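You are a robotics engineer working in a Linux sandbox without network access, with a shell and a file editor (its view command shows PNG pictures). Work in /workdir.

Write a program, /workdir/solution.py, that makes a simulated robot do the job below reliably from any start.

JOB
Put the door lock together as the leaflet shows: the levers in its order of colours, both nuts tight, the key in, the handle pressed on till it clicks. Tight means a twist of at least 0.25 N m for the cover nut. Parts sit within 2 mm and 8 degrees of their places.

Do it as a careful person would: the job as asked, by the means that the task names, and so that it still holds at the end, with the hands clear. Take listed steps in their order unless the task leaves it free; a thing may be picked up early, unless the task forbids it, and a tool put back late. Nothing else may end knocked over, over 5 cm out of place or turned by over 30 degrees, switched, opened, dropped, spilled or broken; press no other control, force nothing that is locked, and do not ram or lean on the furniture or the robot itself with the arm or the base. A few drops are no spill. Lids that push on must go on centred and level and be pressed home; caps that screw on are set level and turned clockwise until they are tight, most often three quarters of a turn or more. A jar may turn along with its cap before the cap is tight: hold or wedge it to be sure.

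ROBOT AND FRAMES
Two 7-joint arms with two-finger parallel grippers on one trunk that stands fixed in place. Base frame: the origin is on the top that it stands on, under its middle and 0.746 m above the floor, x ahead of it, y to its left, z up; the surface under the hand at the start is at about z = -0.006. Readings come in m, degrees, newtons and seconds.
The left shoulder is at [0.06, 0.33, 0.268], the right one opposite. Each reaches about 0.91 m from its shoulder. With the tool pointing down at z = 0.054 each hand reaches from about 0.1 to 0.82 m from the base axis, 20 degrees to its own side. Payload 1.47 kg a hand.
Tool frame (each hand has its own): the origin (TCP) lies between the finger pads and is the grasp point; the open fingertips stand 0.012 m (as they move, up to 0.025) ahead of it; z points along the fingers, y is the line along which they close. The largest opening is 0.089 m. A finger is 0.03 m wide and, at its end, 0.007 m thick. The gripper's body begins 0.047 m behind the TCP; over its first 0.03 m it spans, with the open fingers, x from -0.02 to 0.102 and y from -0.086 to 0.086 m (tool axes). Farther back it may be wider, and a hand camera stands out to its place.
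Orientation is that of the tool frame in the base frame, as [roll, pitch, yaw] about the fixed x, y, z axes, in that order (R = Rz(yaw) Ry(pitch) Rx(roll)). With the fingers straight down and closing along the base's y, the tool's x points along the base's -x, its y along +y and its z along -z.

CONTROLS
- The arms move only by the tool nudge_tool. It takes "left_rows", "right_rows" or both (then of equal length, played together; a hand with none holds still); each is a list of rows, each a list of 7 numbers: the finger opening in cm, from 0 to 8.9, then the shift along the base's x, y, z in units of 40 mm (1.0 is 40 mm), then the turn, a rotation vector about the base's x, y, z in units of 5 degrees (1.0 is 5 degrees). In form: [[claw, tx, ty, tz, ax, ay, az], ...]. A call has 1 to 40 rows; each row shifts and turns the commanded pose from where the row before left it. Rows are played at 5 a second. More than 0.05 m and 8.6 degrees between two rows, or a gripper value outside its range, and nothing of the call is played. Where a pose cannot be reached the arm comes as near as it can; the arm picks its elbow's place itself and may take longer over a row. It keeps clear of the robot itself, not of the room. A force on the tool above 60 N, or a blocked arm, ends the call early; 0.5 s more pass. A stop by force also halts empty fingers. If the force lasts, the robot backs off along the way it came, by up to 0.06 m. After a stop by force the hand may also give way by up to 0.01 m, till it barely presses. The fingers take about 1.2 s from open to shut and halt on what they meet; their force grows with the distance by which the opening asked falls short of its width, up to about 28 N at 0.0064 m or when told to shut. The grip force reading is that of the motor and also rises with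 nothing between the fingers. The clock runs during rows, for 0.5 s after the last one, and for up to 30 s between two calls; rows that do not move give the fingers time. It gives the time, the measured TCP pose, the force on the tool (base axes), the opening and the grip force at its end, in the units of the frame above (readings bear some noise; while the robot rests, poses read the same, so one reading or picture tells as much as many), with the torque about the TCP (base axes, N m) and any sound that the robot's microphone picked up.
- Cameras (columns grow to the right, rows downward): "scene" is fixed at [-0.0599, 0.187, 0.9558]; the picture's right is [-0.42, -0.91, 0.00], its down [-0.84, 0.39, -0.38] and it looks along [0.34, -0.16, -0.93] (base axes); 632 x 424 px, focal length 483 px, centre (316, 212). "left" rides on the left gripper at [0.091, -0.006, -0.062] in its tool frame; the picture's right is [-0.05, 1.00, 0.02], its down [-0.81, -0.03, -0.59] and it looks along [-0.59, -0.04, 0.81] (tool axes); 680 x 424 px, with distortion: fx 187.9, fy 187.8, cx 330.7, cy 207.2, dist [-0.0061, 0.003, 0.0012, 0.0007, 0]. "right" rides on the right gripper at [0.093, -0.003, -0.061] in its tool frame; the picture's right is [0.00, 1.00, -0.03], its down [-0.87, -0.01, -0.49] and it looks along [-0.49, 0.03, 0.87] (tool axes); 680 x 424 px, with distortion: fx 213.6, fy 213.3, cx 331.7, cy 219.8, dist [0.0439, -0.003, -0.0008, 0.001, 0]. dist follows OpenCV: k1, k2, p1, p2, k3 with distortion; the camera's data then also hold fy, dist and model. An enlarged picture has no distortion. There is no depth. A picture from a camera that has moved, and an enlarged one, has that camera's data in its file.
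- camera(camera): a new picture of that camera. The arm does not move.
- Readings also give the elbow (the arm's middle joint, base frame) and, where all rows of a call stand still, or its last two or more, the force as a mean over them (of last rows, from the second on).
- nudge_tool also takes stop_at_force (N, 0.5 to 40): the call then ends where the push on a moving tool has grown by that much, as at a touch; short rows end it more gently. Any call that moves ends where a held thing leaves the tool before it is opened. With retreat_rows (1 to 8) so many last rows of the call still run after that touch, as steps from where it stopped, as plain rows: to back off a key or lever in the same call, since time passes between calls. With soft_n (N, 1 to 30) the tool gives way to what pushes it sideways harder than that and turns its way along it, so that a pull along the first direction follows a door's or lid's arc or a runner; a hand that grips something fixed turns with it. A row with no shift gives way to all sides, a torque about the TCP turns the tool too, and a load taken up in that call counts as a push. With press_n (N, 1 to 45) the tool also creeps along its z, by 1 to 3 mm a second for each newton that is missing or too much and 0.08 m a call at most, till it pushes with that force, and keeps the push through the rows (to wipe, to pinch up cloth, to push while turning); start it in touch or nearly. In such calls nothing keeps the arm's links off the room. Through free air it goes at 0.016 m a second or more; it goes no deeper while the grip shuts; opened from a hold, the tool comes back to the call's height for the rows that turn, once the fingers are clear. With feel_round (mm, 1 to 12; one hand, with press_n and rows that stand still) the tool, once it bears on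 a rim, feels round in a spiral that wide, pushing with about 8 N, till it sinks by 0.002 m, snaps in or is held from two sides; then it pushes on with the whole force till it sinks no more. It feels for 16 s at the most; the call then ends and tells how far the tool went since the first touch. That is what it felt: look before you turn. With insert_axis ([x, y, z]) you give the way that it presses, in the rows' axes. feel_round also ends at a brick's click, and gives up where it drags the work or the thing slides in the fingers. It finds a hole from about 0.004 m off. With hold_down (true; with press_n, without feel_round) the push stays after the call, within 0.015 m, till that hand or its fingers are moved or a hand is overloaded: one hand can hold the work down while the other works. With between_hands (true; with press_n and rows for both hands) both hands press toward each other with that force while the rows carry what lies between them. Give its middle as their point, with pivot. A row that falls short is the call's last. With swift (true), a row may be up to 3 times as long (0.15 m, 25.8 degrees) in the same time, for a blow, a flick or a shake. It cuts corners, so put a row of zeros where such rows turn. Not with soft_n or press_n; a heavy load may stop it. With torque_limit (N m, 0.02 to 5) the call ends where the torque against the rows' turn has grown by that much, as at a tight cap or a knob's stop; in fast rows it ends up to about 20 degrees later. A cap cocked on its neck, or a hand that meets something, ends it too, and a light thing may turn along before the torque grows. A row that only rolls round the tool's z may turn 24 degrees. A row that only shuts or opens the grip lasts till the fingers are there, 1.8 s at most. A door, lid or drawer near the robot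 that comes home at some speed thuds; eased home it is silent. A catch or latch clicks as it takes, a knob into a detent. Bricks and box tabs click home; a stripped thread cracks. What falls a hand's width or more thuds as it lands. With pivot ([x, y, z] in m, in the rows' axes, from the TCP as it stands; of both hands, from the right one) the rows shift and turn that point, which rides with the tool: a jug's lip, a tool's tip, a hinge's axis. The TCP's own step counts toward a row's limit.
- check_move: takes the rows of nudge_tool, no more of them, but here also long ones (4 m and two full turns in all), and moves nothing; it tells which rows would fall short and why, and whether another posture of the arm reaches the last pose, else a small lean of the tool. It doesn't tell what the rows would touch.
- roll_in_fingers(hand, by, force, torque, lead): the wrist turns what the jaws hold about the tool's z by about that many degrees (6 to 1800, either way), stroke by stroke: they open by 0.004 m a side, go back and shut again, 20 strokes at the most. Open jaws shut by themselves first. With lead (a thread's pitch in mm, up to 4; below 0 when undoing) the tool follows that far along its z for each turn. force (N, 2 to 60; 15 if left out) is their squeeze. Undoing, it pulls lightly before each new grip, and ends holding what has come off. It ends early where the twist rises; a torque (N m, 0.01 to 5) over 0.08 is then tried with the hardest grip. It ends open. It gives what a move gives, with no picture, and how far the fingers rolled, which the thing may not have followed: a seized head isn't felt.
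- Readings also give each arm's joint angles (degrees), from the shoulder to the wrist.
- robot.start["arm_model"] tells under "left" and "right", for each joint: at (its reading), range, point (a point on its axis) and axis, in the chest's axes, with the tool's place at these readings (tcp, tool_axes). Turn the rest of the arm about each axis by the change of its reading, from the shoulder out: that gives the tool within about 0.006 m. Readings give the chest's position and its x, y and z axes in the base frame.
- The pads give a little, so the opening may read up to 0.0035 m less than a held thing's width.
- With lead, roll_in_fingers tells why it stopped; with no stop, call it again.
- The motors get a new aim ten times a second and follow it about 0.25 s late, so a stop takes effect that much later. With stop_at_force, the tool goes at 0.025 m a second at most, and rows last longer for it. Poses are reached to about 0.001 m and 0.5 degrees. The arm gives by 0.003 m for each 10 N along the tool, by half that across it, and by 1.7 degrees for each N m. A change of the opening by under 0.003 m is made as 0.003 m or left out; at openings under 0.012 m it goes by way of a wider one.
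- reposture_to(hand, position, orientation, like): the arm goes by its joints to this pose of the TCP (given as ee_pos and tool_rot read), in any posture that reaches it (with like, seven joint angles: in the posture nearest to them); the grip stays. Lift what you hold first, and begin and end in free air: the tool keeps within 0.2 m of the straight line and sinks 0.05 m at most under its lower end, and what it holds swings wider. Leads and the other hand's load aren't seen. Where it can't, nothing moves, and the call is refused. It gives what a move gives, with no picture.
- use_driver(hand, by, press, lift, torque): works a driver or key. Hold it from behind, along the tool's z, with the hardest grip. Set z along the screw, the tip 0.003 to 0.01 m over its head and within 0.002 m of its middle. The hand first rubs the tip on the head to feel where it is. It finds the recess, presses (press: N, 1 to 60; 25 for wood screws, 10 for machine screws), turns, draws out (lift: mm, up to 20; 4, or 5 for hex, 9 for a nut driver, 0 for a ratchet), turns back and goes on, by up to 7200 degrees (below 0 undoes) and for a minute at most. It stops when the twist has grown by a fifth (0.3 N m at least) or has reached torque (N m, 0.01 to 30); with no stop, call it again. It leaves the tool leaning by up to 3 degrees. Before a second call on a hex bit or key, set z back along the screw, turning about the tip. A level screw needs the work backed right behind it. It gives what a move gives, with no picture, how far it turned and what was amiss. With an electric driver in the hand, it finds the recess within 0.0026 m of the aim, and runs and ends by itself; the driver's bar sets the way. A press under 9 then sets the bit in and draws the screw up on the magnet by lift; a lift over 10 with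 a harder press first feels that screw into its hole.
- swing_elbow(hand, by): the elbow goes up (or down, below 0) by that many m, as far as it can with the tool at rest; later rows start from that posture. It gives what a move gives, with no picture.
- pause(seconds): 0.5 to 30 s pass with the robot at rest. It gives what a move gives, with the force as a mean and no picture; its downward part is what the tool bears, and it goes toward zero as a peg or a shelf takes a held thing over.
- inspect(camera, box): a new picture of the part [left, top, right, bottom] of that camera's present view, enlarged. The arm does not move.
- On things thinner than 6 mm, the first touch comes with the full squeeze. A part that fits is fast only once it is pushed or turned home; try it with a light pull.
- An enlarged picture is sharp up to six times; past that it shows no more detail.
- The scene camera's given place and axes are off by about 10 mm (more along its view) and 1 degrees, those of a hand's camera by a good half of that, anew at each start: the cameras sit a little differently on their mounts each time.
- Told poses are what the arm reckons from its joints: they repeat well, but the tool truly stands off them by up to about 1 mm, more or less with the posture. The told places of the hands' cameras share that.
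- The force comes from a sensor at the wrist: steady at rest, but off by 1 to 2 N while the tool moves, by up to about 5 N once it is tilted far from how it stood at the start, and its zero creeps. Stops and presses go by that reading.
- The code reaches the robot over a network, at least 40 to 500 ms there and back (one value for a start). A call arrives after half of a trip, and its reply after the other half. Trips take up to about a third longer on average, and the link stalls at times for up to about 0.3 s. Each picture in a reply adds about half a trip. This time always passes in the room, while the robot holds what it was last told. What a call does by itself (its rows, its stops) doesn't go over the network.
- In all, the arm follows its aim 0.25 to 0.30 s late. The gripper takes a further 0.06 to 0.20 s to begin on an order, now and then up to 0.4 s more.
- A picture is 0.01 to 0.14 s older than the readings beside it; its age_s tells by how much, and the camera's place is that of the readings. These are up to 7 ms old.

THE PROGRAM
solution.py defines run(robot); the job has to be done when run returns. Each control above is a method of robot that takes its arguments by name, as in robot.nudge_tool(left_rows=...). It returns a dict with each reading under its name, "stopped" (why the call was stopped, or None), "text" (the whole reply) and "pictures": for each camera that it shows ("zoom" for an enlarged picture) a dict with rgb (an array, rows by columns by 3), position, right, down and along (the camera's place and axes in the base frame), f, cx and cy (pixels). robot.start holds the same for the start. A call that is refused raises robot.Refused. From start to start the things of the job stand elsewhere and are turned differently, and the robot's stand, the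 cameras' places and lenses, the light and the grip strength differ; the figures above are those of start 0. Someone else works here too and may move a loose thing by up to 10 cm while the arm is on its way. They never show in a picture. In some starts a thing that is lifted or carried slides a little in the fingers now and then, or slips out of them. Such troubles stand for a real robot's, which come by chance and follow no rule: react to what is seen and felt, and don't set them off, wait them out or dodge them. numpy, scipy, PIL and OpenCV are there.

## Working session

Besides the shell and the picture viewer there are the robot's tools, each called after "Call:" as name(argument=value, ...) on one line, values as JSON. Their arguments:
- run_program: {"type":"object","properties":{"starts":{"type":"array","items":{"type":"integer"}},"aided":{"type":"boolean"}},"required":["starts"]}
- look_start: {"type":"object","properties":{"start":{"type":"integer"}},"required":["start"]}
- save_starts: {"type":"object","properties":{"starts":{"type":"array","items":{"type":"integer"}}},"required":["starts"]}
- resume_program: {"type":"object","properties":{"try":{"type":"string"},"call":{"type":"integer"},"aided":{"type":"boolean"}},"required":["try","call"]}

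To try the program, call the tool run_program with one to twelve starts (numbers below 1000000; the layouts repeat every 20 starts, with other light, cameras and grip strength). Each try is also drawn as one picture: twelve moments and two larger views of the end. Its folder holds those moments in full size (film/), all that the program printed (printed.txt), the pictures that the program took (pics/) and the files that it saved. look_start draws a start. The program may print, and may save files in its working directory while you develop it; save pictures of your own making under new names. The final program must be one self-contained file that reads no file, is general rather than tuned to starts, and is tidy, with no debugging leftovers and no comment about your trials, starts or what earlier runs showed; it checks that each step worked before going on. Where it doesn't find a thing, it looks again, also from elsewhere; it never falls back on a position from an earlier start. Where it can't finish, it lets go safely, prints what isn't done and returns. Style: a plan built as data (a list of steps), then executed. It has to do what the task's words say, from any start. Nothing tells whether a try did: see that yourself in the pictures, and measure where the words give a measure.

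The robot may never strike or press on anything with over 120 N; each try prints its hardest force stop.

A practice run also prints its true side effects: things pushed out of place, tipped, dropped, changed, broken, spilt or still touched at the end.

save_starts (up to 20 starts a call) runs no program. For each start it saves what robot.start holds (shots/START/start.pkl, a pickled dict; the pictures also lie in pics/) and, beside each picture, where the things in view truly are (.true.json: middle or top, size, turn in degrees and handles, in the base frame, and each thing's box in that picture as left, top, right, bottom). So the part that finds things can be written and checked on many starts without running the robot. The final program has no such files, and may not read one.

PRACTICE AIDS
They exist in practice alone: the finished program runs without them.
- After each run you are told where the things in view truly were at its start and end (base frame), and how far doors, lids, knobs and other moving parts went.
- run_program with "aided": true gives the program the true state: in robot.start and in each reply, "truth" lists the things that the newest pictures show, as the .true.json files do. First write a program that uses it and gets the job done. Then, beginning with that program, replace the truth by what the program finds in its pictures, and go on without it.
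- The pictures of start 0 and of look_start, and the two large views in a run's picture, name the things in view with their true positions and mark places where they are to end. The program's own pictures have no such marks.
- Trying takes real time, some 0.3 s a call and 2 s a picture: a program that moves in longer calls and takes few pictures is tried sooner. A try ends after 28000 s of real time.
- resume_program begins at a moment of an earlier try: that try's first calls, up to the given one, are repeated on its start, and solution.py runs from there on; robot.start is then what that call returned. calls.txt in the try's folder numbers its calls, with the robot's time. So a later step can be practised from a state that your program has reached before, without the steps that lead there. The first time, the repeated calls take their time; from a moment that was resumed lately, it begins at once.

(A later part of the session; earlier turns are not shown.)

```bash
cd /workdir && cat src/30*.py src/35*.py
```

```text
# ---------------------------------------------------------------- drawings of things

EDGE_SPACING = 1.0


@dataclass
class Shape:
    """Edges are rows of point, tangent, the two face normals, rounding radius and weight.

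    Solids are upright prisms (frame, outline segments, bottom, top) that hide what lies behind them.
    """
    edges: np.ndarray = field(default_factory=lambda: np.zeros((0, 14)))
    solids: tuple = ()

    def __add__(self, other):
        return Shape(np.vstack([self.edges, other.edges]), self.solids + other.solids)

    def moved(self, T):
        size = norm(T[:3, 0])
        e = self.edges.copy()
        e[:, :3] = apply(T, e[:, :3])
        e[:, 3:12] = (e[:, 3:12].reshape(-1, 3) @ T[:3, :3].T / size).reshape(-1, 9)
        e[:, 12] *= size
        return Shape(e, tuple((T @ frame, *rest) for frame, *rest in self.solids))

    def scaled(self, size):
        return self.moved(np.diag([size, size, size, 1.0]))

    def weighted(self, weight):
        return Shape(self.edges * np.r_[np.ones(13), weight] if weight else self.edges[:0], self.solids)

    def sample(self, count):
        return self.edges[np.linspace(0, len(self.edges) - 1, count).astype(int), :3]

    def surface(self):
        """Points on the edges and round the bars."""
        p, t, r = self.edges[:, :3], self.edges[:, 3:6], self.edges[:, 12:13]
        u = unit(np.cross(t, (0.01, 0.02, 1)))
        bars = r[:, 0] > 2
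        rings = [p + r * (c * u + s * np.cross(t, u)) for c, s in disc(1, n=8)]
        return np.vstack([p + r * unit(self.edges[:, 6:9] + self.edges[:, 9:12])] + [ring[bars][::3] for ring in rings])

    def hides(self, points, eye, skip=0.5):
        """Which points have a solid between them and the eye, not counting the first `skip` mm."""
        hidden = np.zeros(len(points), bool)
        start = (skip / norm(eye - points))[:, None]
        for frame, segments, bottom, top in self.solids:
            p = apply(inv(frame), points)
            d = apply(inv(frame), eye) - p + 1e-9
            corners = np.c_[[segments.min((0, 1)), segments.max((0, 1))], [bottom, top]]
            spans = np.sort((corners[:, None] - p) / d, axis=0)
            near = ~hidden & (np.maximum(spans[0].max(1), start[:, 0]) <= np.minimum(spans[1].min(1), 1))
            p, d, t0 = p[near], d[near], start[near]
            a, e = segments[:, 0], segments[:, 1] - segments[:, 0]
            wx, wy = a[:, 0] - p[:, :1], a[:, 1] - p[:, 1:2]
            det = d[:, :1] * e[:, 1] - d[:, 1:2] * e[:, 0] + 1e-12
            t, u = (wx * e[:, 1] - wy * e[:, 0]) / det, (wx * d[:, 1:2] - wy * d[:, :1]) / det
            crosses = (u >= 0) & (u < 1)
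            enter, leave = np.maximum(spans[0][near, 2:], t0), spans[1][near, 2:]
            hidden[near] = (crosses & (t > enter) & (t < leave)).any(1) | ((crosses & (t > enter)).sum(1) % 2 == 1)
        return hidden

    def outline(self, eye):
        """Points, tangents and weights of the edges that show from the eye."""
        e = self.edges
        p, t, a, b, r = e[:, :3], e[:, 3:6], e[:, 6:9], e[:, 9:12], e[:, 12]
        view = unit(eye - p)
        faces = ((a * view).sum(1) > 0).astype(int) + ((b * view).sum(1) > 0)
        faces[(faces == 2) & (r > 5)] = 0
        faces[norm(a) == 0] = 1
        out = unit(np.cross(t, view))
        out[(out * (a + b)).sum(1) < 0] *= -1
        p = p + r[:, None] * np.where(faces[:, None] == 2, unit(a + b), out)
        weight = e[:, 13] * np.where((faces == 2) & (r > 0.2), 0.35, 1) * norm(np.cross(t, view))
        keep = np.flatnonzero(faces)
        keep = keep[~self.hides(p[keep], eye, 0.5 + 2.5 * np.minimum(r[keep], 1))]
        return p[keep], t[keep], weight[keep]


def edge_rows(points, tangent, a, b, radius=0.0, weight=1.0):
    columns = [np.broadcast_to(c, np.shape(points)) for c in (points, tangent, a, b)]
    return Shape(np.c_[np.hstack(columns), np.tile([radius, weight], (len(points), 1))])


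def line(start, end, a, b, radius=0.0, spacing=EDGE_SPACING):
    """A straight edge between two faces with the normals a and b; a long one counts less for its length."""
    start, end, a, b = (np.asarray(v, float) for v in (start, end, a, b))
    n = max(int(norm(end - start) / spacing - 0.437), 1)
    points = np.linspace(start, end, n + 2)[1:-1] - radius * (a + b) / (1 + a @ b)
    return edge_rows(points, unit(end - start), a, b, radius, min(1, (20 / n) ** 0.6))


def rod(start, end, radius):
    """The two flanks of a round bar."""
    return line(start, end, (0, 0, 0), (0, 0, 0), radius) + line(end, start, (0, 0, 0), (0, 0, 0), radius)


def tube(path, radius):
    """The two flanks of a bent bar."""
    tangent = unit(np.gradient(path, axis=0))
    return edge_rows(path, tangent, 0, 0, radius) + edge_rows(path, -tangent, 0, 0, radius)


def disc(radius, x=0.0, y=0.0, n=20):
    a = np.linspace(0, 2 * np.pi, n, endpoint=False)
    return np.c_[x + radius * np.cos(a), y + radius * np.sin(a)]


def rectangle(x0, x1, y0, y1):
    return [(x0, y0), (x1, y0), (x1, y1), (x0, y1)]


def rounded(x0, x1, y0, y1, radius):
    arcs = disc(radius, n=12)[(3 * np.arange(2, 6)[:, None] + np.arange(4)) % 12]
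    return (np.array(rectangle(x0 + radius, x1 - radius, y0 + radius, y1 - radius))[:, None] + arcs).reshape(-1, 2)


def solid(loops, bottom, top):
    segments = np.vstack([np.stack([loop, np.roll(loop, -1, 0)], 1) for loop in loops])
    return Shape(solids=((np.eye(4), segments.astype(float), bottom, top),))


def prism(outline, bottom, top, holes=(), radius=0.0, skip=()):
    """An upright prism; loops run anticlockwise, and the sides numbered in `skip` get no edges."""
    loops = [np.array(outline, float)] + [np.array(hole, float)[::-1] for hole in holes]
    shape, side = solid(loops, bottom, top), itertools.count()
    for loop in loops:
        ahead = np.roll(loop, -1, 0)
        normals = np.c_[unit(ahead - loop)[:, ::-1] * (1, -1), np.zeros(len(loop))]
        for p, q, before, normal in zip(loop, ahead, np.roll(normals, 1, 0), normals):
            if next(side) in skip:
                continue
            shape += line((*p, top), (*q, top), normal, (0, 0, 1), radius)
            shape += line((*p, bottom), (*q, bottom), normal, (0, 0, -1), radius).weighted(0.6)
            if np.cross(before, normal)[2] > 0.6:
                shape += line((*p, bottom), (*p, top), before, normal, radius)
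    return shape


def box(x0, x1, y0, y1, bottom, top, radius=0.0):
    return prism(rectangle(x0, x1, y0, y1), bottom, top, radius=radius)


def marking(outline, z, spacing=EDGE_SPACING):
    up = (0, 0, 1)
    return sum((line((*p, z), (*q, z), up, up, 0, spacing) for p, q in zip(outline, np.roll(outline, -1, 0))), Shape())


def turned(profile, x=0.0, y=0.0):
    """A round body; the profile (radius, height) runs up its outside, then inward and down its bore."""
    profile = np.array(profile, float)
    steps = unit(np.diff(np.vstack([profile[0] - (1, 0), profile, profile[-1] - (1, 0)]), axis=0))
    shape = Shape()
    for k, (r, z) in enumerate(profile):
        ring = np.c_[disc(1, n=int(4.37 * r) + 16), np.zeros(int(4.37 * r) + 16)]
        a, b = (ring * s[1] - (0, 0, s[0]) for s in steps[k:k + 2])
        shape += edge_rows(ring * r + (0, 0, z), np.cross((0, 0, 1), ring), a, b, weight=1 if k else 0.6)
    bore = [disc(profile[-1, 0] * 1.02)] if profile[-1, 1] < profile[:, 1].max() else []
    for (r0, z0), (r1, z1) in itertools.pairwise(profile):
        if z1 > z0:
            shape += solid([disc(min(r0, r1))] + bore, z0, z1)
            if r0 == r1:
                shape += rod((0, 0, z0), (0, 0, z1), r0)
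    return shape.moved(pose(x, y))
# ---------------------------------------------------------------- the hand and the lock's parts, at nominal size

FLOOR, RIM, LID = 2.73, 24.57, 27.5
HUB, PIVOT, KEYWAY = (-50.23, 7.74), (-9.57, -11.64), (17.5, -34.3)
STUDS = (-17.32, 23.23), (55.32, -37.83)
STUMP = (-21.23, 0.0)
LEVER_THICKNESS = 2.75
THREAD, PITCH = 6.3, 1.0
STAND_TOP, HANDLE_TOP = 20.7, 53.4
LEAFLET_SLOPE = rotation(0, 60)
LEAFLET_LABELS = (103.6, 240.3), (173.9, 240.3), (-178.6, 147.9), (-108.4, 147.9)


def fingertip(gap):
    """How far the fingertips stand ahead of the tool's origin at this opening."""
    return np.sqrt(55 ** 2 - (gap / 2 - 8.935) ** 2) - 30.04


def draw_fingers(gap):
    finger = (prism(rounded(1.4, 38.8, -14.6, 14.6, 2.85), 0, 2.05)
              + prism(rounded(0, 40, -15.85, 15.85, 4), 2.05, 7, skip=range(4, 11))
              + solid([rectangle(17, 50, -11, 11)], 7, 12.7) + solid([rectangle(37, 80, -19, 19)], 2, 24))
    finger = finger.moved(pose(0, gap / 2, fingertip(gap), 90) @ rotation(1, 90))
    return finger + finger.moved(pose(yaw=180))


def hand_boxes(gap):
    """Low and high corners of the boxes that enclose the hand's half on the side of positive y."""
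    tip, y = fingertip(gap), gap / 2
    wedge = [[(-16, y, tip - 50), (16, y + 7.7 + 0.45 * up, tip - up)] for up in range(0, 36, 3)]
    return np.array(wedge + [[(-20, y, tip - 50), (20, y + 24, tip - 34)], [(-20, 0, -80), (20, y + 42, tip - 50)],
                             [(-20, 0, -100), (102, 45, -47)]])


def draw_case():
    walls = [(-72.5, -50.3), (69.94, -50.3), (69.94, -47.6), (-69.8, -47.6), (-69.8, 47.6), (69.94, 47.6),
             (69.94, 50.3), (-72.5, 50.3)]
    shape = box(-72.5, 72.5, -50.3, 50.3, 0, FLOOR) + prism(walls, FLOOR, RIM, skip=(1, 5))
    for *outline, top in ((69.94, 72.5, -50.3, -26.98, RIM), (69.94, 72.5, 3.61, 19.53, RIM),
                          (69.94, 72.5, 42.46, 50.3, RIM), (-5.43, 3.92, 31.2, 35.0, 12.12),
                          (-5.43, 3.92, 42.37, 46.3, 12.12), (22.95, 27.04, 19.54, 32.58, 20.62),
                          (30.16, 53.25, 16.7, 19.9, 12.47), (30.16, 53.25, 32.5, 34.9, 12.47),
                          (30.16, 53.25, 19.9, 32.5, 8.42)):
        shape += box(*outline, FLOOR, top, 0.33)
    shape += turned([(12.79, FLOOR), (12.79, 8.32), (10.77, 8.32), (9.63, 7.11), (9.63, FLOOR)], *HUB)
    shape += turned([(6.76, FLOOR), (6.76, 6.87), (5.29, 6.87), (3.33, 5.05), (3.33, FLOOR)], *KEYWAY)
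    shape += turned([(2.92, FLOOR), (2.92, 22.39), (1.75, 24.44)], *PIVOT)
    shape += turned([(1.92, FLOOR), (1.92, 15.16), (0.97, 17.12)], -42.51, 30.02)
    for stud in STUDS:
        shape += turned([(4.26, FLOOR), (4.26, RIM), (2.93, RIM), (2.93, 37.78), (1.95, 39.45)], *stud)
    return shape


def draw_latch():
    head = [(0, -10.25), (6.76, -10.25), (6.76, -13.24), (12.47, -13.24), (12.47, -10.25), (18.06, -10.25),
            (29.63, 8.0), (29.63, 10.25), (12.47, 10.25), (12.47, 13.24), (6.76, 13.24), (6.76, 10.25), (0, 10.25)]
    return (prism(head, 0, 18.8, radius=0.4) + box(-117.6, 0, 5.04, 10.25, 0, 7.5, 0.3)
            + box(-117.6, -112.35, -5.6, 5.04, 0, 12.3, 0.3))


def draw_dead_bolt():
    tail = [(-72.5, -9.61), (-44.68, -9.61), (-41.74, -5.82), (-28.03, -5.82), (-25.16, -11.53), (0, -11.53),
            (0, 11.51), (-72.5, 11.51)]
    return (box(0, 33.5, -14.56, 14.56, 0, 19.1, 1.2) + prism(tail, 0, 3.45, [rectangle(-65.42, -47.76, -3.5, 3.5)])
            + turned([(2.25, 3.45), (2.25, 16.5), (1.17, 19.55)], *STUMP))


def draw_follower():
    return (turned([(9.16, 0), (9.16, 23.68), (8.23, 24.75)]) + marking(rectangle(-4.15, 4.15, -4.15, 4.15), 24.75)
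            + box(-3.78, 3.78, 8.5, 25.1, 6.2, 12.45, 1.0).weighted(2))


def draw_spring():
    turns = np.linspace(0, 10, 420)
    x = np.interp(turns, (0, 1.2, 8.8, 10), (-12.85, -11.73, 11.73, 12.85))
    coil = tube(np.c_[x, 4.8 * np.cos(2 * np.pi * turns), 4.8 * np.sin(2 * np.pi * turns)], 0.85)
    return coil + solid([disc(4.0)], -12, 12).moved(rotation(1, 90))


def draw_lever():
    """The belly and the gate differ from lever to lever, and are left out."""
    outline = [(-7.6, -6.7), (-2.8, -11.5), (13.53, -12.45), (20.25, -9.5), (34, -9.5), (40.8, -12.45),
               (51.2, -12.45), (53.15, 0), (51.2, 12.45), (-2.8, 11.5), (-7.6, 6.7)]
    holes = [rectangle(27, 33.5, -5.2, 4.45), rectangle(37.2, 44.7, -3.45, 3.45), disc(3.7, n=12)]
    return (prism(outline, 0, LEVER_THICKNESS, holes, skip=(2, 3, 4, 12, 18))
            + marking(rectangle(7.28, 24.7, -8.53, 10.85), LEVER_THICKNESS).weighted(0.5))


def draw_spacer():
    return turned([(7.78, 0.37), (7.78, 5.23), (7.41, 5.6), (3.83, 5.6), (3.24, 5.0), (3.24, 0.59)])


def draw_cover():
    x, y = KEYWAY
    keyhole = [*disc(3.77, x, y, 12)[np.r_[10:12, 0:9]], (x - 2.16, -45.8), (x + 2.16, -45.8)]
    holes = [disc(10.0, *HUB, 36), keyhole] + [disc(3.5, *stud, 14) for stud in STUDS]
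    return (prism(rectangle(-72.5, 72.5, -50.3, 50.3), 0, LID - RIM, holes)
            + box(-8.63, 24.0, -13.38, 1.75, LID - RIM, 12.1, 0.6))


def draw_nut():
    return turned([(11.45, 7.8), (11.45, 18.2), (11.2, 19.0), (3.78, 19.0), (3.15, 18.4), (3.15, 7.8)])


def draw_key():
    bow = prism(disc(12.13, n=60), -2.3, 2.3, radius=1.1).moved(pose(z=61.2) @ rotation(1, 90))
    return bow + rod((0, 0, 0), (0, 0, 48), 2.86) + solid([disc(2.8)], 0, 48) + box(-1.5, 1.5, -11.25, -2, 5, 17.5, 0.3)


def draw_spindle():
    return box(-3.84, 3.84, -3.84, 3.84, 0, 56.7, 0.7)


def draw_rose():
    return turned([(20.3, 0), (20.3, 6.11), (18.85, 7.82), (6.89, 7.82), (5.89, 6.82), (5.89, 1.0)])


def draw_handle():
    radius, height, curve, length = 8.9, 44.5, 11.0, 107.3
    angles = np.linspace(0, np.pi / 2, 19)
    outward = np.c_[np.cos(angles), 0 * angles, np.sin(angles)]
    path = curve * outward + (-curve, 0, height - curve)
    bend = tube(path, radius)
    for a in np.radians(np.arange(-60, 61, 6)):
        normals, ring = np.cos(a) * outward + (0, np.sin(a), 0), np.sin(a) * outward - (0, np.cos(a), 0)
        bend += edge_rows(path[1:], ring[1:], normals[:-1], normals[1:], radius)
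    bar = (rod((0, 0, curve), (0, 0, length), radius) + solid([disc(8.7)], curve, length)
           + turned([(radius, length - 0.1), (radius, length)]))
    neck = (turned([(9.2, 0), (9.2, 20)]) + rod((0, 0, 20), (0, 0, height - curve), radius)
            + solid([disc(8.7)], 0, height - curve / 2))
    return neck + bend + bar.moved(pose(z=height) @ rotation(1, -90))


def draw_stand():
    sockets = [rectangle(-73.2, -62, -23.9, -12.7), rectangle(-18.5, -11, -30.6, -13.8)]
    return (prism(rectangle(-91.8, 91.8, -40.4, 51.8), 0, STAND_TOP, sockets)
            + box(34, 62.7, -28.3, -24.7, STAND_TOP, 23.7) + box(34, 62.7, -11.9, -8.3, STAND_TOP, 23.7)
            + box(-32.75, -23.3, 24, 44.3, STAND_TOP, 56.3))


def draw_leaflet():
    """The sheet, its grid of panels, and the finished lock in its last panel."""
    frames = [rectangle(-220, 220, 3.6, 320.4), rectangle(122.1, 197.9, 25.7, 80)]
    frames += [rectangle(-211.4, 211.4, 12.1, 288.2), rectangle(-211.4, 211.4, 104.3, 196.4)]
    frames += [rectangle(-141, -70.5, 12.1, 288.2), rectangle(0, 141, 104.3, 288.2), rectangle(70.5, 211.4, 12.1, 288.2)]
    return sum((marking(frame, 0, 3.0) for frame in frames), Shape()).moved(LEAFLET_SLOPE)
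```

```bash
cd /workdir && cat src/40*.py src/45*.py src/50*.py
```

```text
# ---------------------------------------------------------------- measuring in pictures

@dataclass
class View:
    """An undistorted picture, its camera, the shapes that may hide things in it, and the pose of its hand."""
    rgb: np.ndarray
    camera: np.ndarray
    focal: float
    centre: np.ndarray
    screens: Shape
    tool: np.ndarray

    def __post_init__(self):
        self.tone = cv2.GaussianBlur(np.log(self.rgb.astype(np.float32) + 40), (0, 0), 0.7)
        self.station = tuple(np.rint(self.camera[:3, 3] / 10))

    def project(self, points):
        c = apply(inv(self.camera), points)
        return c[..., :2] / np.maximum(c[..., 2:], 1.0) * self.focal + self.centre

    def contains(self, uv, border=3):
        return np.all((uv > border) & (uv < np.array(self.rgb.shape[1::-1]) - 1 - border), axis=-1)

    def merit(self, points):
        """How well each point shows: best from straight above, zero where hidden."""
        uv, eye = self.project(points), self.camera[:3, 3]
        merit = unit(eye - points)[:, 2] * self.contains(uv, 8)
        merit[merit > 0] *= ~self.screens.hides(points[merit > 0], eye)
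        return merit

    def colours(self, points):
        """The colours of those points that show."""
        uv = self.project(points)
        uv = np.rint(uv[self.contains(uv) & ~self.screens.hides(points, self.camera[:3, 3])]).astype(int)
        return self.rgb[uv[:, 1], uv[:, 0]].astype(float)


@dataclass
class Probes:
    """Lines across a shape's edges, with the offsets and strengths of the picture's edges along each."""
    points: np.ndarray
    normals: np.ndarray
    weights: np.ndarray
    pixel: np.ndarray
    offsets: np.ndarray
    strengths: np.ndarray

    def nearest(self, shift, spread):
        """The most likely offset for each probe when it has moved by `shift`, and the belief in it."""
        belief = self.strengths * np.exp(-0.5 * ((self.offsets - shift[:, None]) / spread[:, None]) ** 2)
        best = np.arange(len(belief)), belief.argmax(1)
        return self.offsets[best], belief[best]


def probe(shape, T, view, reach, limit=900):
    """Finds the picture's edges within `reach` of those of the shape at pose T."""
    eye = apply(inv(T), view.camera[:3, 3])
    edges = shape.edges[view.contains(view.project(apply(T, shape.edges[:, :3])), -60)]
    stride = len(edges) // (2 * limit) + 1
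    p, t, w = Shape(edges[::stride], shape.solids).outline(eye)
    world = apply(T, p)
    keep = view.contains(view.project(world), 5) & ~view.screens.hides(world, view.camera[:3, 3], 1.0)
    p, t, w = p[keep], t[keep], w[keep] * stride
    if not len(p):
        return p, p, w, w, np.zeros((0, 5)), np.zeros((0, 5))
    m = unit(np.cross(t, eye - p))
    uv, ahead, aside = (view.project(apply(T, p + d)) for d in (0, 0.1 * t, 0.1 * m))
    along = unit(ahead - uv)
    across = along[:, ::-1] * (1, -1)
    rate = ((aside - uv) * across).sum(1) * 10
    across, pixel = across * np.sign(rate)[:, None], 1 / np.abs(rate)
    n = int(np.clip(reach / np.median(pixel), 3, 60)) + 3
    steps = np.arange(-n, n + 1)
    grid = uv[:, None] + steps[:, None] * across[:, None]
    strips = [cv2.remap(view.tone, (grid + k * along[:, None]).astype(np.float32), None, cv2.INTER_LINEAR,
                        borderMode=cv2.BORDER_REPLICATE) for k in (-2, 0, 2)]
    mean = sum(strips) / 3
    slope = norm(mean[:, 2:] - mean[:, :-2]) / 2
    skew = norm(strips[2] - strips[0])[:, 2:-2] / 4
    left, mid, right = slope[:, :-2], slope[:, 1:-1], slope[:, 2:]
    peak = (mid > left) & (mid >= right)
    strength = peak * mid ** 2 / (mid ** 2 + 0.016 ** 2 + (2.5 * skew) ** 2) * (0.85 + 0.15 * np.tanh(mid / 0.1))
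    offset = steps[2:-2] + peak * 0.5 * (left - right) / np.minimum(left - 2 * mid + right, -1e-9)
    best = np.arange(len(p))[:, None], np.argsort(-strength, axis=1)[:, :5]
    return p, m, w, pixel, offset[best] * pixel[:, None], strength[best]


def probe_all(shape, T, views, reach):
    return Probes(*map(np.concatenate, zip(*(probe(shape, T, view, reach) for view in views))))


@dataclass
class Fit:
    """A measured pose, the share of the shape's edges that the pictures bear out, and how much of it shows."""
    pose: np.ndarray
    score: float = 0.0
    seen: float = 0.0
    size: float = 1.0


def best_start(probes, J, reach, slack):
    """The shift and turn, on a coarse grid, that brings most probes onto an edge."""
    pick = slice(None, None, len(J) // 250 + 1)
    w, J = probes.weights[pick], J[pick] * slack
    gain, axes = np.linalg.eigh(J.T @ (J * w[:, None]) / w.sum())
    gain, axes = np.sqrt(np.maximum(gain[-3:], 1e-9)), axes[:, -3:]
    step = max(reach / 9, 0.2)
    spans = [np.arange(-n, n + 1) * step / g for g in gain for n in [int(min(0.7 * reach, 2.5 * g) / step)]]
    grid = np.stack(np.meshgrid(*spans), -1).reshape(-1, 3) @ axes.T
    bins = np.arange(-60, 61) * step / 3
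    table = (probes.strengths[pick, :, None] * np.exp(-0.5 * ((probes.offsets[pick, :, None] - bins) / step) ** 2))
    index = np.clip(np.rint(grid @ J.T * 3 / step).astype(int) + 60, 0, 120)
    score = table.max(1)[np.arange(len(J)), index] @ w / w.sum() - 0.004 * norm(grid) ** 2
    return grid[score.argmax()] * slack, step


def fit(shape, guess, views, slack, reach=3.0, stretch=1e-6):
    """Lays a shape's edges onto the pictures' edges.

    `slack` tells how far the guess may be off along and about the shape's axes, `stretch` how far its size.
    """
    slack = np.r_[slack, stretch]
    total = np.zeros(7)
    for stage, span in enumerate((reach, max(reach / 3, 1.0), 0.8)):
        probes = probe_all(shape.scaled(1 + total[6]), guess @ twist(total), views, span)
        if len(probes.points) < 12:
            return Fit(guess)
        p, m = probes.points, probes.normals
        J = np.c_[m, np.radians(np.cross(p, m)), (p * m).sum(1)]
        x, coarse = best_start(probes, J, reach, slack) if stage == 0 else (np.zeros(7), span / 3)
        fine = 0.1 + 0.5 * probes.pixel
        for blur in np.geomspace(1.5 * coarse, 0.03, 8):
            offset, belief = probes.nearest(J @ x, fine + blur)
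            w = belief * probes.weights / (fine + blur) ** 2 / 8
            x = np.linalg.solve(J.T @ (J * w[:, None]) + np.diag(slack ** -2), J.T @ (w * offset) - total / slack ** 2)
        total += x
    belief = probes.nearest(J @ x, 1.6 * fine)[1]
    return Fit(guess @ twist(total), belief @ probes.weights / probes.weights.sum(), probes.weights.sum(), 1 + total[6])
# ---------------------------------------------------------------- searching pictures for a shape

class Chart:
    """Pictures redrawn as seen from straight above, at any height, to search for things that lie level."""
    DIRECTIONS = 12

    def __init__(self, views, low, high, cell=1.25):
        self.views, self.low, self.cell, self.pitch = views, np.array(low[:2], float), cell, 2.4 * cell
        self.cells = ((np.array(high[:2]) - self.low) / self.cell).astype(int)
        self.layers = {}

    def picture(self, z):
        """The plane at height z, two pixels a cell, each from the view that sees it best, and that view's number."""
        size, step = tuple(2 * self.cells), self.cell / 2
        x, y = (np.linspace(a, a + n * self.cell, n // 4) for a, n in zip(self.low, self.cells))
        points = np.stack([*np.meshgrid(x, y), np.full((len(y), len(x)), z)], -1).reshape(-1, 3)
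        merit = np.array([view.merit(points) for view in self.views])
        source = np.where(merit.max(0) > 0, merit.argmax(0), 255).astype(np.uint8).reshape(len(y), -1)
        source = cv2.resize(source, size, interpolation=cv2.INTER_NEAREST)
        plane = np.array([[step, 0, self.low[0] - step / 2], [0, step, self.low[1] - step / 2], [0, 0, z], [0, 0, 1]])
        tone = np.zeros((*source.shape, 3), np.float32)
        for k, view in enumerate(self.views):
            lens = np.array([[view.focal, 0, view.centre[0], 0], [0, view.focal, view.centre[1], 0], [0, 0, 1, 0]])
            blur = max(0.5 * step * view.focal / abs(view.camera[2, 3] - z), 0.1)
            warped = cv2.warpPerspective(cv2.GaussianBlur(view.tone, (0, 0), blur), lens @ inv(view.camera) @ plane,
                                         size, flags=cv2.INTER_LINEAR | cv2.WARP_INVERSE_MAP,
                                         borderMode=cv2.BORDER_REPLICATE)
            cv2.copyTo(warped, np.uint8(source == k), tone)
        return tone, source

    def layer(self, level):
        """For each direction, how surely an edge that runs that way lies at each cell."""
        if level not in self.layers:
            tone, source = self.picture(level * self.pitch)
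            gx, gy = (cv2.Sobel(tone, -1, k, 1 - k, scale=1 / 8) for k in (1, 0))
            c, s = (cv2.blur(v @ np.ones(3, np.float32), (3, 3)) for v in (gy * gy - gx * gx, -2 * gx * gy))
            power = np.hypot(c, s) + 1e-12
            strength = power / (power + 0.016 ** 2 + 0.15 * cv2.dilate(power, np.ones((5, 5))))
            strength[cv2.morphologyEx(source, cv2.MORPH_GRADIENT, np.ones((5, 5))) > 0] = 0
            maps = []
            for a in np.arange(self.DIRECTIONS, dtype=np.float32) * np.float32(2 * np.pi / self.DIRECTIONS):
                aligned = np.clip(2.5 * (c * np.cos(a) + s * np.sin(a)) / power - 1.4, 0, 1)
                fine = cv2.dilate(np.uint8(255 * strength * aligned), np.ones((3, 3)))
                maps.append(cv2.resize(fine, tuple(self.cells), interpolation=cv2.INTER_AREA))
            self.layers[level] = np.uint8(np.clip(maps - 0.5 * np.mean(maps, axis=0, dtype=np.float32), 0, 255))
        return self.layers[level]

    def search(self, shape, z, yaws, count, allowed=None):
        """The likeliest poses of a shape at height z, within a range of yaws, whose middle is at an allowed place."""
        span = yaws[1] - yaws[0]
        p, t, w = shape.outline(np.array([0.0, 0.0, 1e5]))
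        pick = np.searchsorted(np.cumsum(w), (np.arange(90) + 0.5) * w.sum() / 90)
        middle = np.r_[(p.min(0) + p.max(0))[:2] / 2, 0]
        p, t = p[pick] - middle, t[pick]
        reach = int(norm(p[:, :2]).max() / self.cell) + 2
        levels = np.rint((p[:, 2] + z) / self.pitch).astype(int)
        layers = {k: np.pad(self.layer(k), ((0, 0), (reach, reach), (reach, reach))) for k in set(levels)}
        nx, ny = self.cells
        best, best_yaw = np.zeros((ny, nx), np.uint16), np.zeros((ny, nx), np.float32)
        for yaw in np.linspace(*yaws, int(np.radians(span) * reach / 1.6) + 1, endpoint=False):
            shifts = np.rint(apply(pose(yaw=yaw), p)[:, :2] / self.cell).astype(int) + reach
            ways = np.rint((np.degrees(np.arctan2(t[:, 1], t[:, 0])) + yaw) * self.DIRECTIONS / 180).astype(int)
            score = np.zeros_like(best)
            for (i, j), level, way in zip(shifts, levels, ways % self.DIRECTIONS):
                score += layers[level][way, j:j + ny, i:i + nx]
            best_yaw[score > best] = yaw
            np.maximum(best, score, out=best)
        if allowed:
            spots = self.low + self.cell * np.mgrid[:nx:4, :ny:4].T
            best *= cv2.resize(np.uint8(allowed(np.insert(spots, 2, z, axis=-1))), (nx, ny))
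        found = []
        for _ in range(count):
            j, i = np.unravel_index(best.argmax(), best.shape)
            spot = pose(*(self.low + self.cell * np.array([i, j])), z, best_yaw[j, i])
            found += [spot @ pose(yaw=flip) @ pose(*-middle) for flip in (0, 180) if flip < span or not flip]
            cv2.circle(best, (int(i), int(j)), 7, 0, -1)
        return found

    def candidates(self, shape, z, yaws=(0, 360), count=6, allowed=None, height_slack=0.7, stretch=1e-6):
        """Searches for a shape, and rates each find by the pictures from the two places that see it best."""
        stations = [list(group) for _, group in itertools.groupby(self.views, lambda view: view.station)]
        slack, found = (2, 2, height_slack, 0.1, 0.1, 4), []
        for guess in self.search(shape, z, yaws, count, allowed):
            points = apply(guess, shape.sample(30))
            merit = np.array([np.max([view.merit(points) for view in views], axis=0).mean() for views in stations])
            best = np.argsort(-merit)[:2]
            fits = [fit(shape, guess, stations[k], slack, 2.4 * self.cell, stretch) for k in best]
            found.append(replace(fits[0], score=np.average([f.score for f in fits], weights=merit[best] ** 3 + 1e-9)))
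        return sorted(found, key=lambda f: -f.score)
# ---------------------------------------------------------------- room for the arms

CLUTTER = 85.0
HOVER = 100.0
BODY_MARGIN = 10.0
UNSEEN_LEAFLET = pose(430, 0, 0, -90) @ LEAFLET_SLOPE, (-900, 0, -300), (900, 330, 0)
HOME = {"left": np.array([5.0, -20, 0, 70, 0, 130, 0]), "right": np.array([-40.0, -35, 20, 80, 0, 135, 0])}
PARKED = {hand: arm_spheres(other, HOME[other])[:2] for hand, other in (HANDS, HANDS[::-1])}


def box_distance(points, low, high):
    """Distance from an upright box, negative inside it."""
    beyond = np.maximum(np.subtract(low, points), np.subtract(points, high))
    return norm(np.maximum(beyond, 0)) + np.minimum(beyond.max(-1), 0)


def sphere_gap(centres, radii, others, other_radii, axis=(-1, -2)):
    """The least gap between two sets of spheres; with axis -1, for each of the first set."""
    squares = ((centres ** 2).sum(-1)[..., None] + (others ** 2).sum(-1)[..., None, :]
               - 2 * centres @ np.swapaxes(others, -1, -2))
    return (np.sqrt(np.maximum(squares, 0)) - radii[:, None] - other_radii).min(axis)


def joint_path(*stations):
    return np.vstack([np.linspace(a, b, int(np.abs(b - a).max() / 5) + 3) for a, b in itertools.pairwise(stations)])


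@dataclass
class Room:
    """What the arms keep clear of. Walls are taken to stand just beyond what has been seen of the table."""
    table: float = -5.0
    right: float = -440.0
    back: float = 660.0
    blocks: dict = field(default_factory=lambda: {"leaflet": UNSEEN_LEAFLET})
    refused: list = field(default_factory=list)

    def distance(self, points):
        pole = norm(points[..., :2] - (-40, 0)) - np.where(points[..., 2] < 110, 65, 45)
        gaps = [points[..., 1] - self.right, self.back - points[..., 0], pole]
        return np.min(gaps + [box_distance(apply(inv(T), points), *ends) for T, *ends in self.blocks.values()], axis=0)

    def clearance(self, hand, q, load=None):
        """How near an arm comes to the room or the robot. A load, as points on the tool, also clears the clutter."""
        centres, radii, links = arm_spheres(hand, q)
        arm, near, far = (links > 0) & (links < 7), links < 2, links > 4
        gaps = [(self.distance(centres) - radii)[..., (links > 0) & (links < 8)].min(-1),
                (centres[..., arm, 2] - radii[arm]).min(-1) - self.table - CLUTTER,
                sphere_gap(centres[..., far, :], radii[far], centres[..., near, :], radii[near]) - BODY_MARGIN,
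                sphere_gap(centres, radii, *PARKED[hand]) - BODY_MARGIN]
        if load is not None:
            tool = link_poses(hand, q)[-1]
            points = load @ np.swapaxes(tool[..., :3, :3], -1, -2) + tool[..., None, :3, 3]
            gaps += [self.distance(points).min(-1), 4 * (points[..., 2].min(-1) - self.table - CLUTTER),
                     sphere_gap(points, np.zeros(len(load)), centres[..., near, :], radii[near])]
        return np.min(gaps, axis=0)

    def strain(self, hand, q):
        """How awkward each posture is; infinite where it would touch something."""
        gap = self.clearance(hand, q)
        spare = np.c_[np.minimum(q - JOINT_LOW, JOINT_HIGH - q), q[:, 3] - 23]
        cost = (q[:, 2] ** 2 + q[:, 4] ** 2) / 80 ** 2 + 5 * np.exp(-spare / 12).sum(1) + 8 * np.exp(-gap / 20)
        cost += sum(50 * (norm(q - posture) < 30) for side, posture in self.refused if side == hand)
        return np.where(gap > 5, cost, np.inf)

    def best_posture(self, hand, high, low=None):
        """The strain and joint angles at tool pose `high`, from which the tool can go straight on to `low`."""
        q = postures(hand, high)
        below = q if low is None else postures(hand, low)
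        if not len(q) or not len(below):
            return np.inf, None
        jump = np.abs(q[:, None] - below)[..., [0, 2, 4, 6]].max(-1)
        cost = (self.strain(hand, q) + (self.strain(hand, below) + (jump / 25) ** 4).min(1)) / 2
        return cost.min(), q[cost.argmin()]


def route(room, hand, start, goal, load, other=None):
    """Postures that lead from start to goal, each reached by turning all joints evenly, or None."""
    def gaps(q):
        gap = room.clearance(hand, q, load)
        return gap if other is None else np.minimum(gap, sphere_gap(*arm_spheres(hand, q)[:2], *other))

    def free(a, b):
        path = joint_path(a, b)
        trail = link_poses(hand, path)[-1][:, :3, 3]
        chord = np.linspace(trail[0], trail[-1], 20)
        if norm(trail[:, None] - chord).min(1).max() > 170 or trail[:, 2].min() < chord[:, 2].min() - 40:
            return False
        gap = gaps(path)
        gone = np.arange(len(gap)) - 2
        return np.all(gap >= np.minimum(15, np.minimum(gap[0] + gone, gap[-1] + gone[::-1])))

    if other is not None and sphere_gap(*arm_spheres(hand, goal)[:2], *other) < 0:
        return None
    if free(start, goal):
        return [goal]
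    lifts = np.array([(0, -up, 0, -out, 0, up + out, 0) for up, out in ((6, 0), (3, 10), (15, 0), (10, 20), (25, -10))])
    lifted = (np.linspace(start, goal, 5)[:, None] + lifts).reshape(-1, 7)
    scatter = np.random.default_rng(0).normal(size=(24, *lifted.shape)) * np.linspace(5, 40, 24)[:, None, None]
    vias = np.vstack([lifted, np.r_[start[:6], goal[6]], np.r_[goal[:6], start[6]], *(lifted + scatter)])
    trees = [[start]], [[goal]]
    for via in vias[gaps(vias) > 15]:
        nearest = [sorted(tree, key=lambda way: 40 * len(way) + norm(way[-1] - via))[:3] for tree in trees]
        out, back = ways = [next((way + [via] for way in some if free(way[-1], via)), None) for some in nearest]
        if out and back:
            return out[1:] + back[-2::-1]
        for tree, way in zip(trees, ways):
            tree += [way] if way else []
    return None
```

```bash
cd /workdir && cat src/55*.py src/60*.py
```

```text
# ---------------------------------------------------------------- driving an arm

WIDE_OPEN = 89.0
BARE_HAND = np.array([(x, y, 25.0) for x in (-16, 16) for y in (-45, 45)] + [(102, 0, -47)])


class Setback(Exception):
    """Something went wrong that a fresh attempt may mend."""


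def camera_pose(picture):
    T = pose(*1000 * np.asarray(picture["position"]))
    T[:3, :3] = Rotation.from_matrix(np.c_[picture["right"], picture["down"], picture["along"]]).as_matrix()
    return T


class Arm:
    """One arm with its gripper and its camera."""

    def __init__(self, robot, hand, readings, room):
        self.robot, self.hand, self.readings, self.room = robot, hand, readings, room
        self.other = self.part = self.hold = self.held = None
        self.aim = self.tool = self.told_pose()
        self.opening, self.calibrated, self.pressing, self.clicked = WIDE_OPEN, False, False, False
        self.lens = robot.camera(camera=hand)["pictures"][hand]
        self.told_mount = self.mount = inv(self.tool) @ camera_pose(self.lens)

    def reading(self, name):
        return np.array(self.readings[f"{self.hand}_{name}"], float)

    def told_pose(self):
        T = pose(*1000 * self.reading("ee_pos"))
        T[:3, :3] = Rotation.from_euler("xyz", self.reading("tool_rot"), degrees=True).as_matrix()
        return T

    @property
    def joints(self):
        return self.reading("joint angles") * JOINT_SIGN[self.hand]

    @property
    def gap(self):
        return 1000 * float(self.reading("finger_gap"))

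    @property
    def holding(self):
        return self.part is not None and self.gap > max(self.hold.width - 4, 1.5)

    @property
    def load(self):
        """Points of the hand and of what it holds, in the tool's frame."""
        return BARE_HAND if self.part is None else np.vstack([BARE_HAND, apply(self.held, self.part.shape.sample(40))])

    def call(self, control, **arguments):
        try:
            reply = getattr(self.robot, control)(**arguments)
        except self.robot.Refused as refusal:
            raise Setback(f"the robot refused {control}: {refusal}") from refusal
        self.readings.update(reply)
        self.tool = self.told_pose()
        self.clicked |= bool(re.search("heard.*(snap|click)", reply["text"]))
        return reply

    def move(self, *targets, step=25.0, turn=8.0, **options):
        """Goes straight through the tool poses, by at most `step` and `turn` a row."""
        rows = []
        for a, b in itertools.pairwise((self.aim, *targets)):
            shift, swing = b[:3, 3] - a[:3, 3], turn_of(b @ inv(a))
            n = int(max(norm(shift) / step, norm(swing) / turn)) + 1
            rows += [[self.opening / 10, *(shift / 40 / n).tolist(), *(swing / 5 / n).tolist()]] * n
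        for first in range(0, len(rows), 40):
            reply = self.call("nudge_tool", **{f"{self.hand}_rows": rows[first:first + 40]}, **options)
            if reply["stopped"]:
                break
        miss = np.inf if reply["stopped"] or "press_n" in options else norm((self.tool - targets[-1])[:3, 3])
        self.aim = targets[-1] if miss < 3 else self.tool
        if miss > 20 and not options:
            raise Setback(f"the {self.hand} hand did not get there: {reply['stopped'] or 'out of reach'}")
        return reply

    def lower(self, depth, force=4.0, step=1.0):
        """Goes straight down until it touches something; tells whether it did."""
        return bool(self.move(pose(z=-depth) @ self.aim, step=step, stop_at_force=force)["stopped"])

    def press(self, force, rows=1, **options):
        """Pushes straight down."""
        self.pressing = True
        self.move(*[self.aim] * rows, press_n=force, insert_axis=[0, 0, -1], **options)

    def lift_off(self):
        """Ends a push; the arm has sprung under it, so the tool only follows after a while."""
        start = self.tool[2, 3]
        for _ in range(8):
            if self.pressing:
                self.move(pose(z=15) @ self.aim, step=5)
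                self.pressing = self.tool[2, 3] < start + 10

    def rise(self):
        """Lifts the hand and its load straight up, clear of the things on the table."""
        self.lift_off()
        lack = self.room.table + HOVER - apply(self.aim, self.load)[:, 2].min()
        if lack > 1:
            self.move(pose(z=lack / 3) @ self.aim, step=8)
            self.move(pose(z=2 * lack / 3) @ self.aim)

    def grip(self, opening):
        if opening != self.opening:
            self.opening = float(opening)
            self.call("nudge_tool", **{f"{self.hand}_rows": [[self.opening / 10] + [0.0] * 6]})

    def follow(self, stations):
        """Turns the joints evenly from one posture to the next; a long stretch that is refused is halved."""
        for q in stations:
            T = link_poses(self.hand, q)[-1]
            try:
                reply = self.call("reposture_to", hand=self.hand, position=(T[:3, 3] / 1000).tolist(),
                                  orientation=Rotation.from_matrix(T[:3, :3]).as_euler("xyz", degrees=True).tolist(),
                                  like=(q * JOINT_SIGN[self.hand]).tolist())
            except Setback:
                if norm(q - self.joints) < 40:
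                    self.room.refused.append((self.hand, q))
                    raise
                self.follow([(self.joints + q) / 2, q])
                continue
            self.aim = self.tool if reply["stopped"] else T
            if reply["stopped"]:
                raise Setback(f"the {self.hand} arm was stopped: {reply['stopped']}")

    def go(self, goal):
        """Goes to a posture through free air."""
        other = arm_spheres(self.other.hand, self.other.joints)[:2]
        stations = route(self.room, self.hand, self.joints, goal, self.load, other)
        if not stations:
            raise Setback(f"the {self.hand} arm finds no free way")
        self.follow(stations)

    def travel(self, goal):
        """Goes to a posture once the other arm is out of the way."""
        other = self.other
        if norm(other.joints - HOME[other.hand]) > 20:
            other.go(HOME[other.hand])
        self.go(goal)

    def look(self, points, margin=1.1):
        """An enlarged picture that holds as many of the points as the camera sees."""
        lens = self.lens
        ahead = apply(inv(self.tool @ self.mount), points)
        ahead = np.clip(ahead / np.maximum(ahead[:, 2:], 1), -2, 2)
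        matrix = np.array([[lens["f"], 0, lens["cx"]], [0, lens.get("fy", lens["f"]), lens["cy"]], [0, 0, 1]])
        uv = cv2.projectPoints(ahead, np.zeros(3), np.zeros(3), matrix, np.array(lens.get("dist", [0] * 5), float))[0]
        size = np.array(lens["rgb"].shape[1::-1])
        low, high = np.clip([uv.min((0, 1)), uv.max((0, 1))], 0, size)
        half = size * np.clip(margin * ((high - low) / size).max(), 1 / 6, 0.9) / 2
        middle = np.clip((low + high) / 2, half, size - half)
        frame = np.rint(np.r_[middle - half, middle + half]).astype(int).tolist()
        picture = self.call("inspect", camera=self.hand, box=frame)["pictures"]["zoom"]
        self.tool = tool = camera_pose(picture) @ inv(self.told_mount)
        return View(picture["rgb"], tool @ self.mount, picture["f"], np.array([picture["cx"], picture["cy"]]) - 0.5,
                    draw_fingers(self.gap).weighted(0).moved(tool), tool)

    def calibrate(self):
        """Finds how the camera truly sits on the hand from pictures of the fingers."""
        if self.calibrated:
            return
        self.grip(WIDE_OPEN)
        fingers = draw_fingers(self.gap)
        points = fingers.edges[:, :3]
        views = [replace(self.look(apply(self.tool, points[side * points[:, 1] > 0]), 1.4), screens=Shape())
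                 for side in (-1, 1)]
        tool, slack = views[-1].tool, (4, 4, 4, 0.6, 0.6, 0.6)
        starts = (tool @ pose(*shift) for shift in itertools.product((-9, -3, 3, 9), repeat=3))
        best = max((fit(fingers, start, views, slack, 8) for start in starts), key=lambda f: f.score)
        best = fit(fingers, best.pose, views, slack, 1)
        if best.score < 0.55:
            raise Setback(f"the {self.hand} camera cannot make out the fingers")
        self.mount, self.calibrated = inv(best.pose) @ tool @ self.mount, True
# ---------------------------------------------------------------- the parts, their grips and their seats

LEVER_HUES = {"red": 355, "yellow": 45, "green": 120, "blue": 222}
LEVER_LABEL = np.array([(x, y, LEVER_THICKNESS) for x in range(11, 22, 2) for y in range(-4, 7, 2)])


@dataclass
class Grip:
    """The point between the fingertips and the tool's heading, in a part's frame, and the width that is held.

    A tool that leans, toward its camera if by more than zero, holds the part with the fingers' lower corners.
    """
    frame: np.ndarray
    width: float
    lean: float = 0.0

    @property
    def tool(self):
        side = np.sign(self.lean)
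        leaning = pose(2 * side, 0, 4) @ rotation(1, self.lean) @ pose(-11.85 * side, 0, -4)
        return self.frame @ leaning @ DOWN @ pose(z=-fingertip(self.width))


def grips(point, width, *headings):
    return [Grip(pose(*point, heading), width) for heading in headings]


def resized(T, size):
    return pose(*T[:3, 3] * (size - 1)) @ T


@dataclass(eq=False)
class Part:
    """A thing on the table.

    seat: its place in the case's frame; entry: the height in that frame at which it may first touch on its way in;
    period: the turn after which it looks the same, 0 if it is round; rest: its height over the table at the start;
    berth: middle and radius of the area on the stand where it waits; flat: the fingertips feel for what it lies on;
    drop: how far over its seat the fingers run out of room; mate: the part that it goes onto.
    """
    name: str
    shape: Shape
    seat: np.ndarray = field(default_factory=pose)
    entry: float = RIM
    grips: list = ()
    period: float = 360
    rest: float = 0.0
    berth: tuple = None
    flat: bool = False
    drop: float = 0.0
    mate: str = None
    coiled: bool = False
    wobble: float = 0.4
    colour: str = None
    place: np.ndarray = None
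    fitted: np.ndarray = None
    lost: bool = True

    def scaled(self, size):
        return replace(self, shape=self.shape.scaled(size), seat=resized(self.seat, size), entry=self.entry * size,
                       grips=[Grip(resized(grip.frame, size), grip.width * size) for grip in self.grips],
                       rest=self.rest * size)

    @property
    def middle(self):
        points = self.shape.edges[:, :3]
        return (points.min(0) + points.max(0)) / 2

    def alike(self, T):
        """The poses in which it looks as it does in T."""
        return [T @ pose(yaw=yaw) for yaw in range(0, 360, self.period or 15)]

    def nearest_seat(self, T):
        """Of the poses in which it is seated, the one that is turned most like T."""
        return min(self.alike(self.seat), key=lambda seat: abs(yaw_of(inv(seat) @ T)))


def list_parts(size):
    parts = [
        Part("case", draw_case()),
        Part("stand", draw_stand()),
        Part("cover", draw_cover(), pose(z=RIM), 39.5,
             grips((4, -5.8, 3.8), 15.13, 0, 180) + grips((7.7, -3, 3.8), 32.63, 90, -90), rest=15.5),
        Part("latch bolt", draw_latch(), pose(56.4, 31.0, FLOOR), RIM, grips((14.8, -1.5, 10.5), 29.63, 90, -90)),
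        Part("dead bolt", draw_dead_bolt(), pose(52.2, -11.65, FLOOR), RIM, grips((16.75, 0, 6), 33.5, 90, -90)),
        *(Part(f"{colour} lever", draw_lever(), pose(*PIVOT, 6.2), RIM, grips((41, 0, 0.2), 24.9, 0, 180),
               rest=15, flat=True, colour=colour) for colour in LEVER_HUES),
        Part("rose", draw_rose(), pose(*HUB, LID), 59.4, grips((0, 0, 1.2), 40.6, 0), 0, flat=True, mate="spindle"),
        Part("follower", draw_follower(), pose(*HUB, FLOOR), RIM,
             grips((0, 0, 16), 18.3, 0, 180) + grips((0, 0, 20), 18.3, *range(30, 360, 60))),
        *(Part(f"{which} nut", draw_nut(), pose(*stud, LID + THREAD), 39.5, grips((0, 0, 12), 22.9, 0), 0)
          for which, stud in zip(("first", "second"), STUDS)),
        Part("spacer", draw_spacer(), pose(*PIVOT, 17.2), RIM, grips((0, 0, 0.6), 15.56, 0), 0, flat=True),
        Part("handle", draw_handle(), pose(*HUB, 35.4), 59.4, grips((-12, 0, 31), 17.8, 0, 180),
             rest=STAND_TOP, berth=(15, 30, 40), mate="spindle", wobble=1.5),
        Part("spring", draw_spring(), pose(41.7, 26.1, 14.1), 28, grips((0, 0, -2.6), 27.4, 90), 180,
             rest=26.3, berth=(50, -16, 38), drop=10, coiled=True),
        Part("key", draw_key(), pose(*KEYWAY, FLOOR), LID, grips((0, 0, 52), 4.6, 90, -90),
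             rest=2.9, berth=(-14.75, -18.35, 5), mate="cover", wobble=2),
        Part("spindle", draw_spindle(), pose(*HUB, FLOOR), LID, grips((0, 0, 43), 7.68, 0), 90,
             rest=2.9, berth=(-67.7, -18.3, 5), mate="follower", wobble=2),
    ]
    return {part.name: part.scaled(size) for part in parts}


def colour_of(pixels):
    """The lever colour that the pixels show, if any."""
    if len(pixels):
        hue, saturation, _ = cv2.cvtColor(np.float32([[np.median(pixels, axis=0)]]), cv2.COLOR_RGB2HSV)[0, 0]
        if saturation > 0.08:
            return min(LEVER_HUES, key=lambda colour: abs(wrap(hue - LEVER_HUES[colour])))
    return None
```

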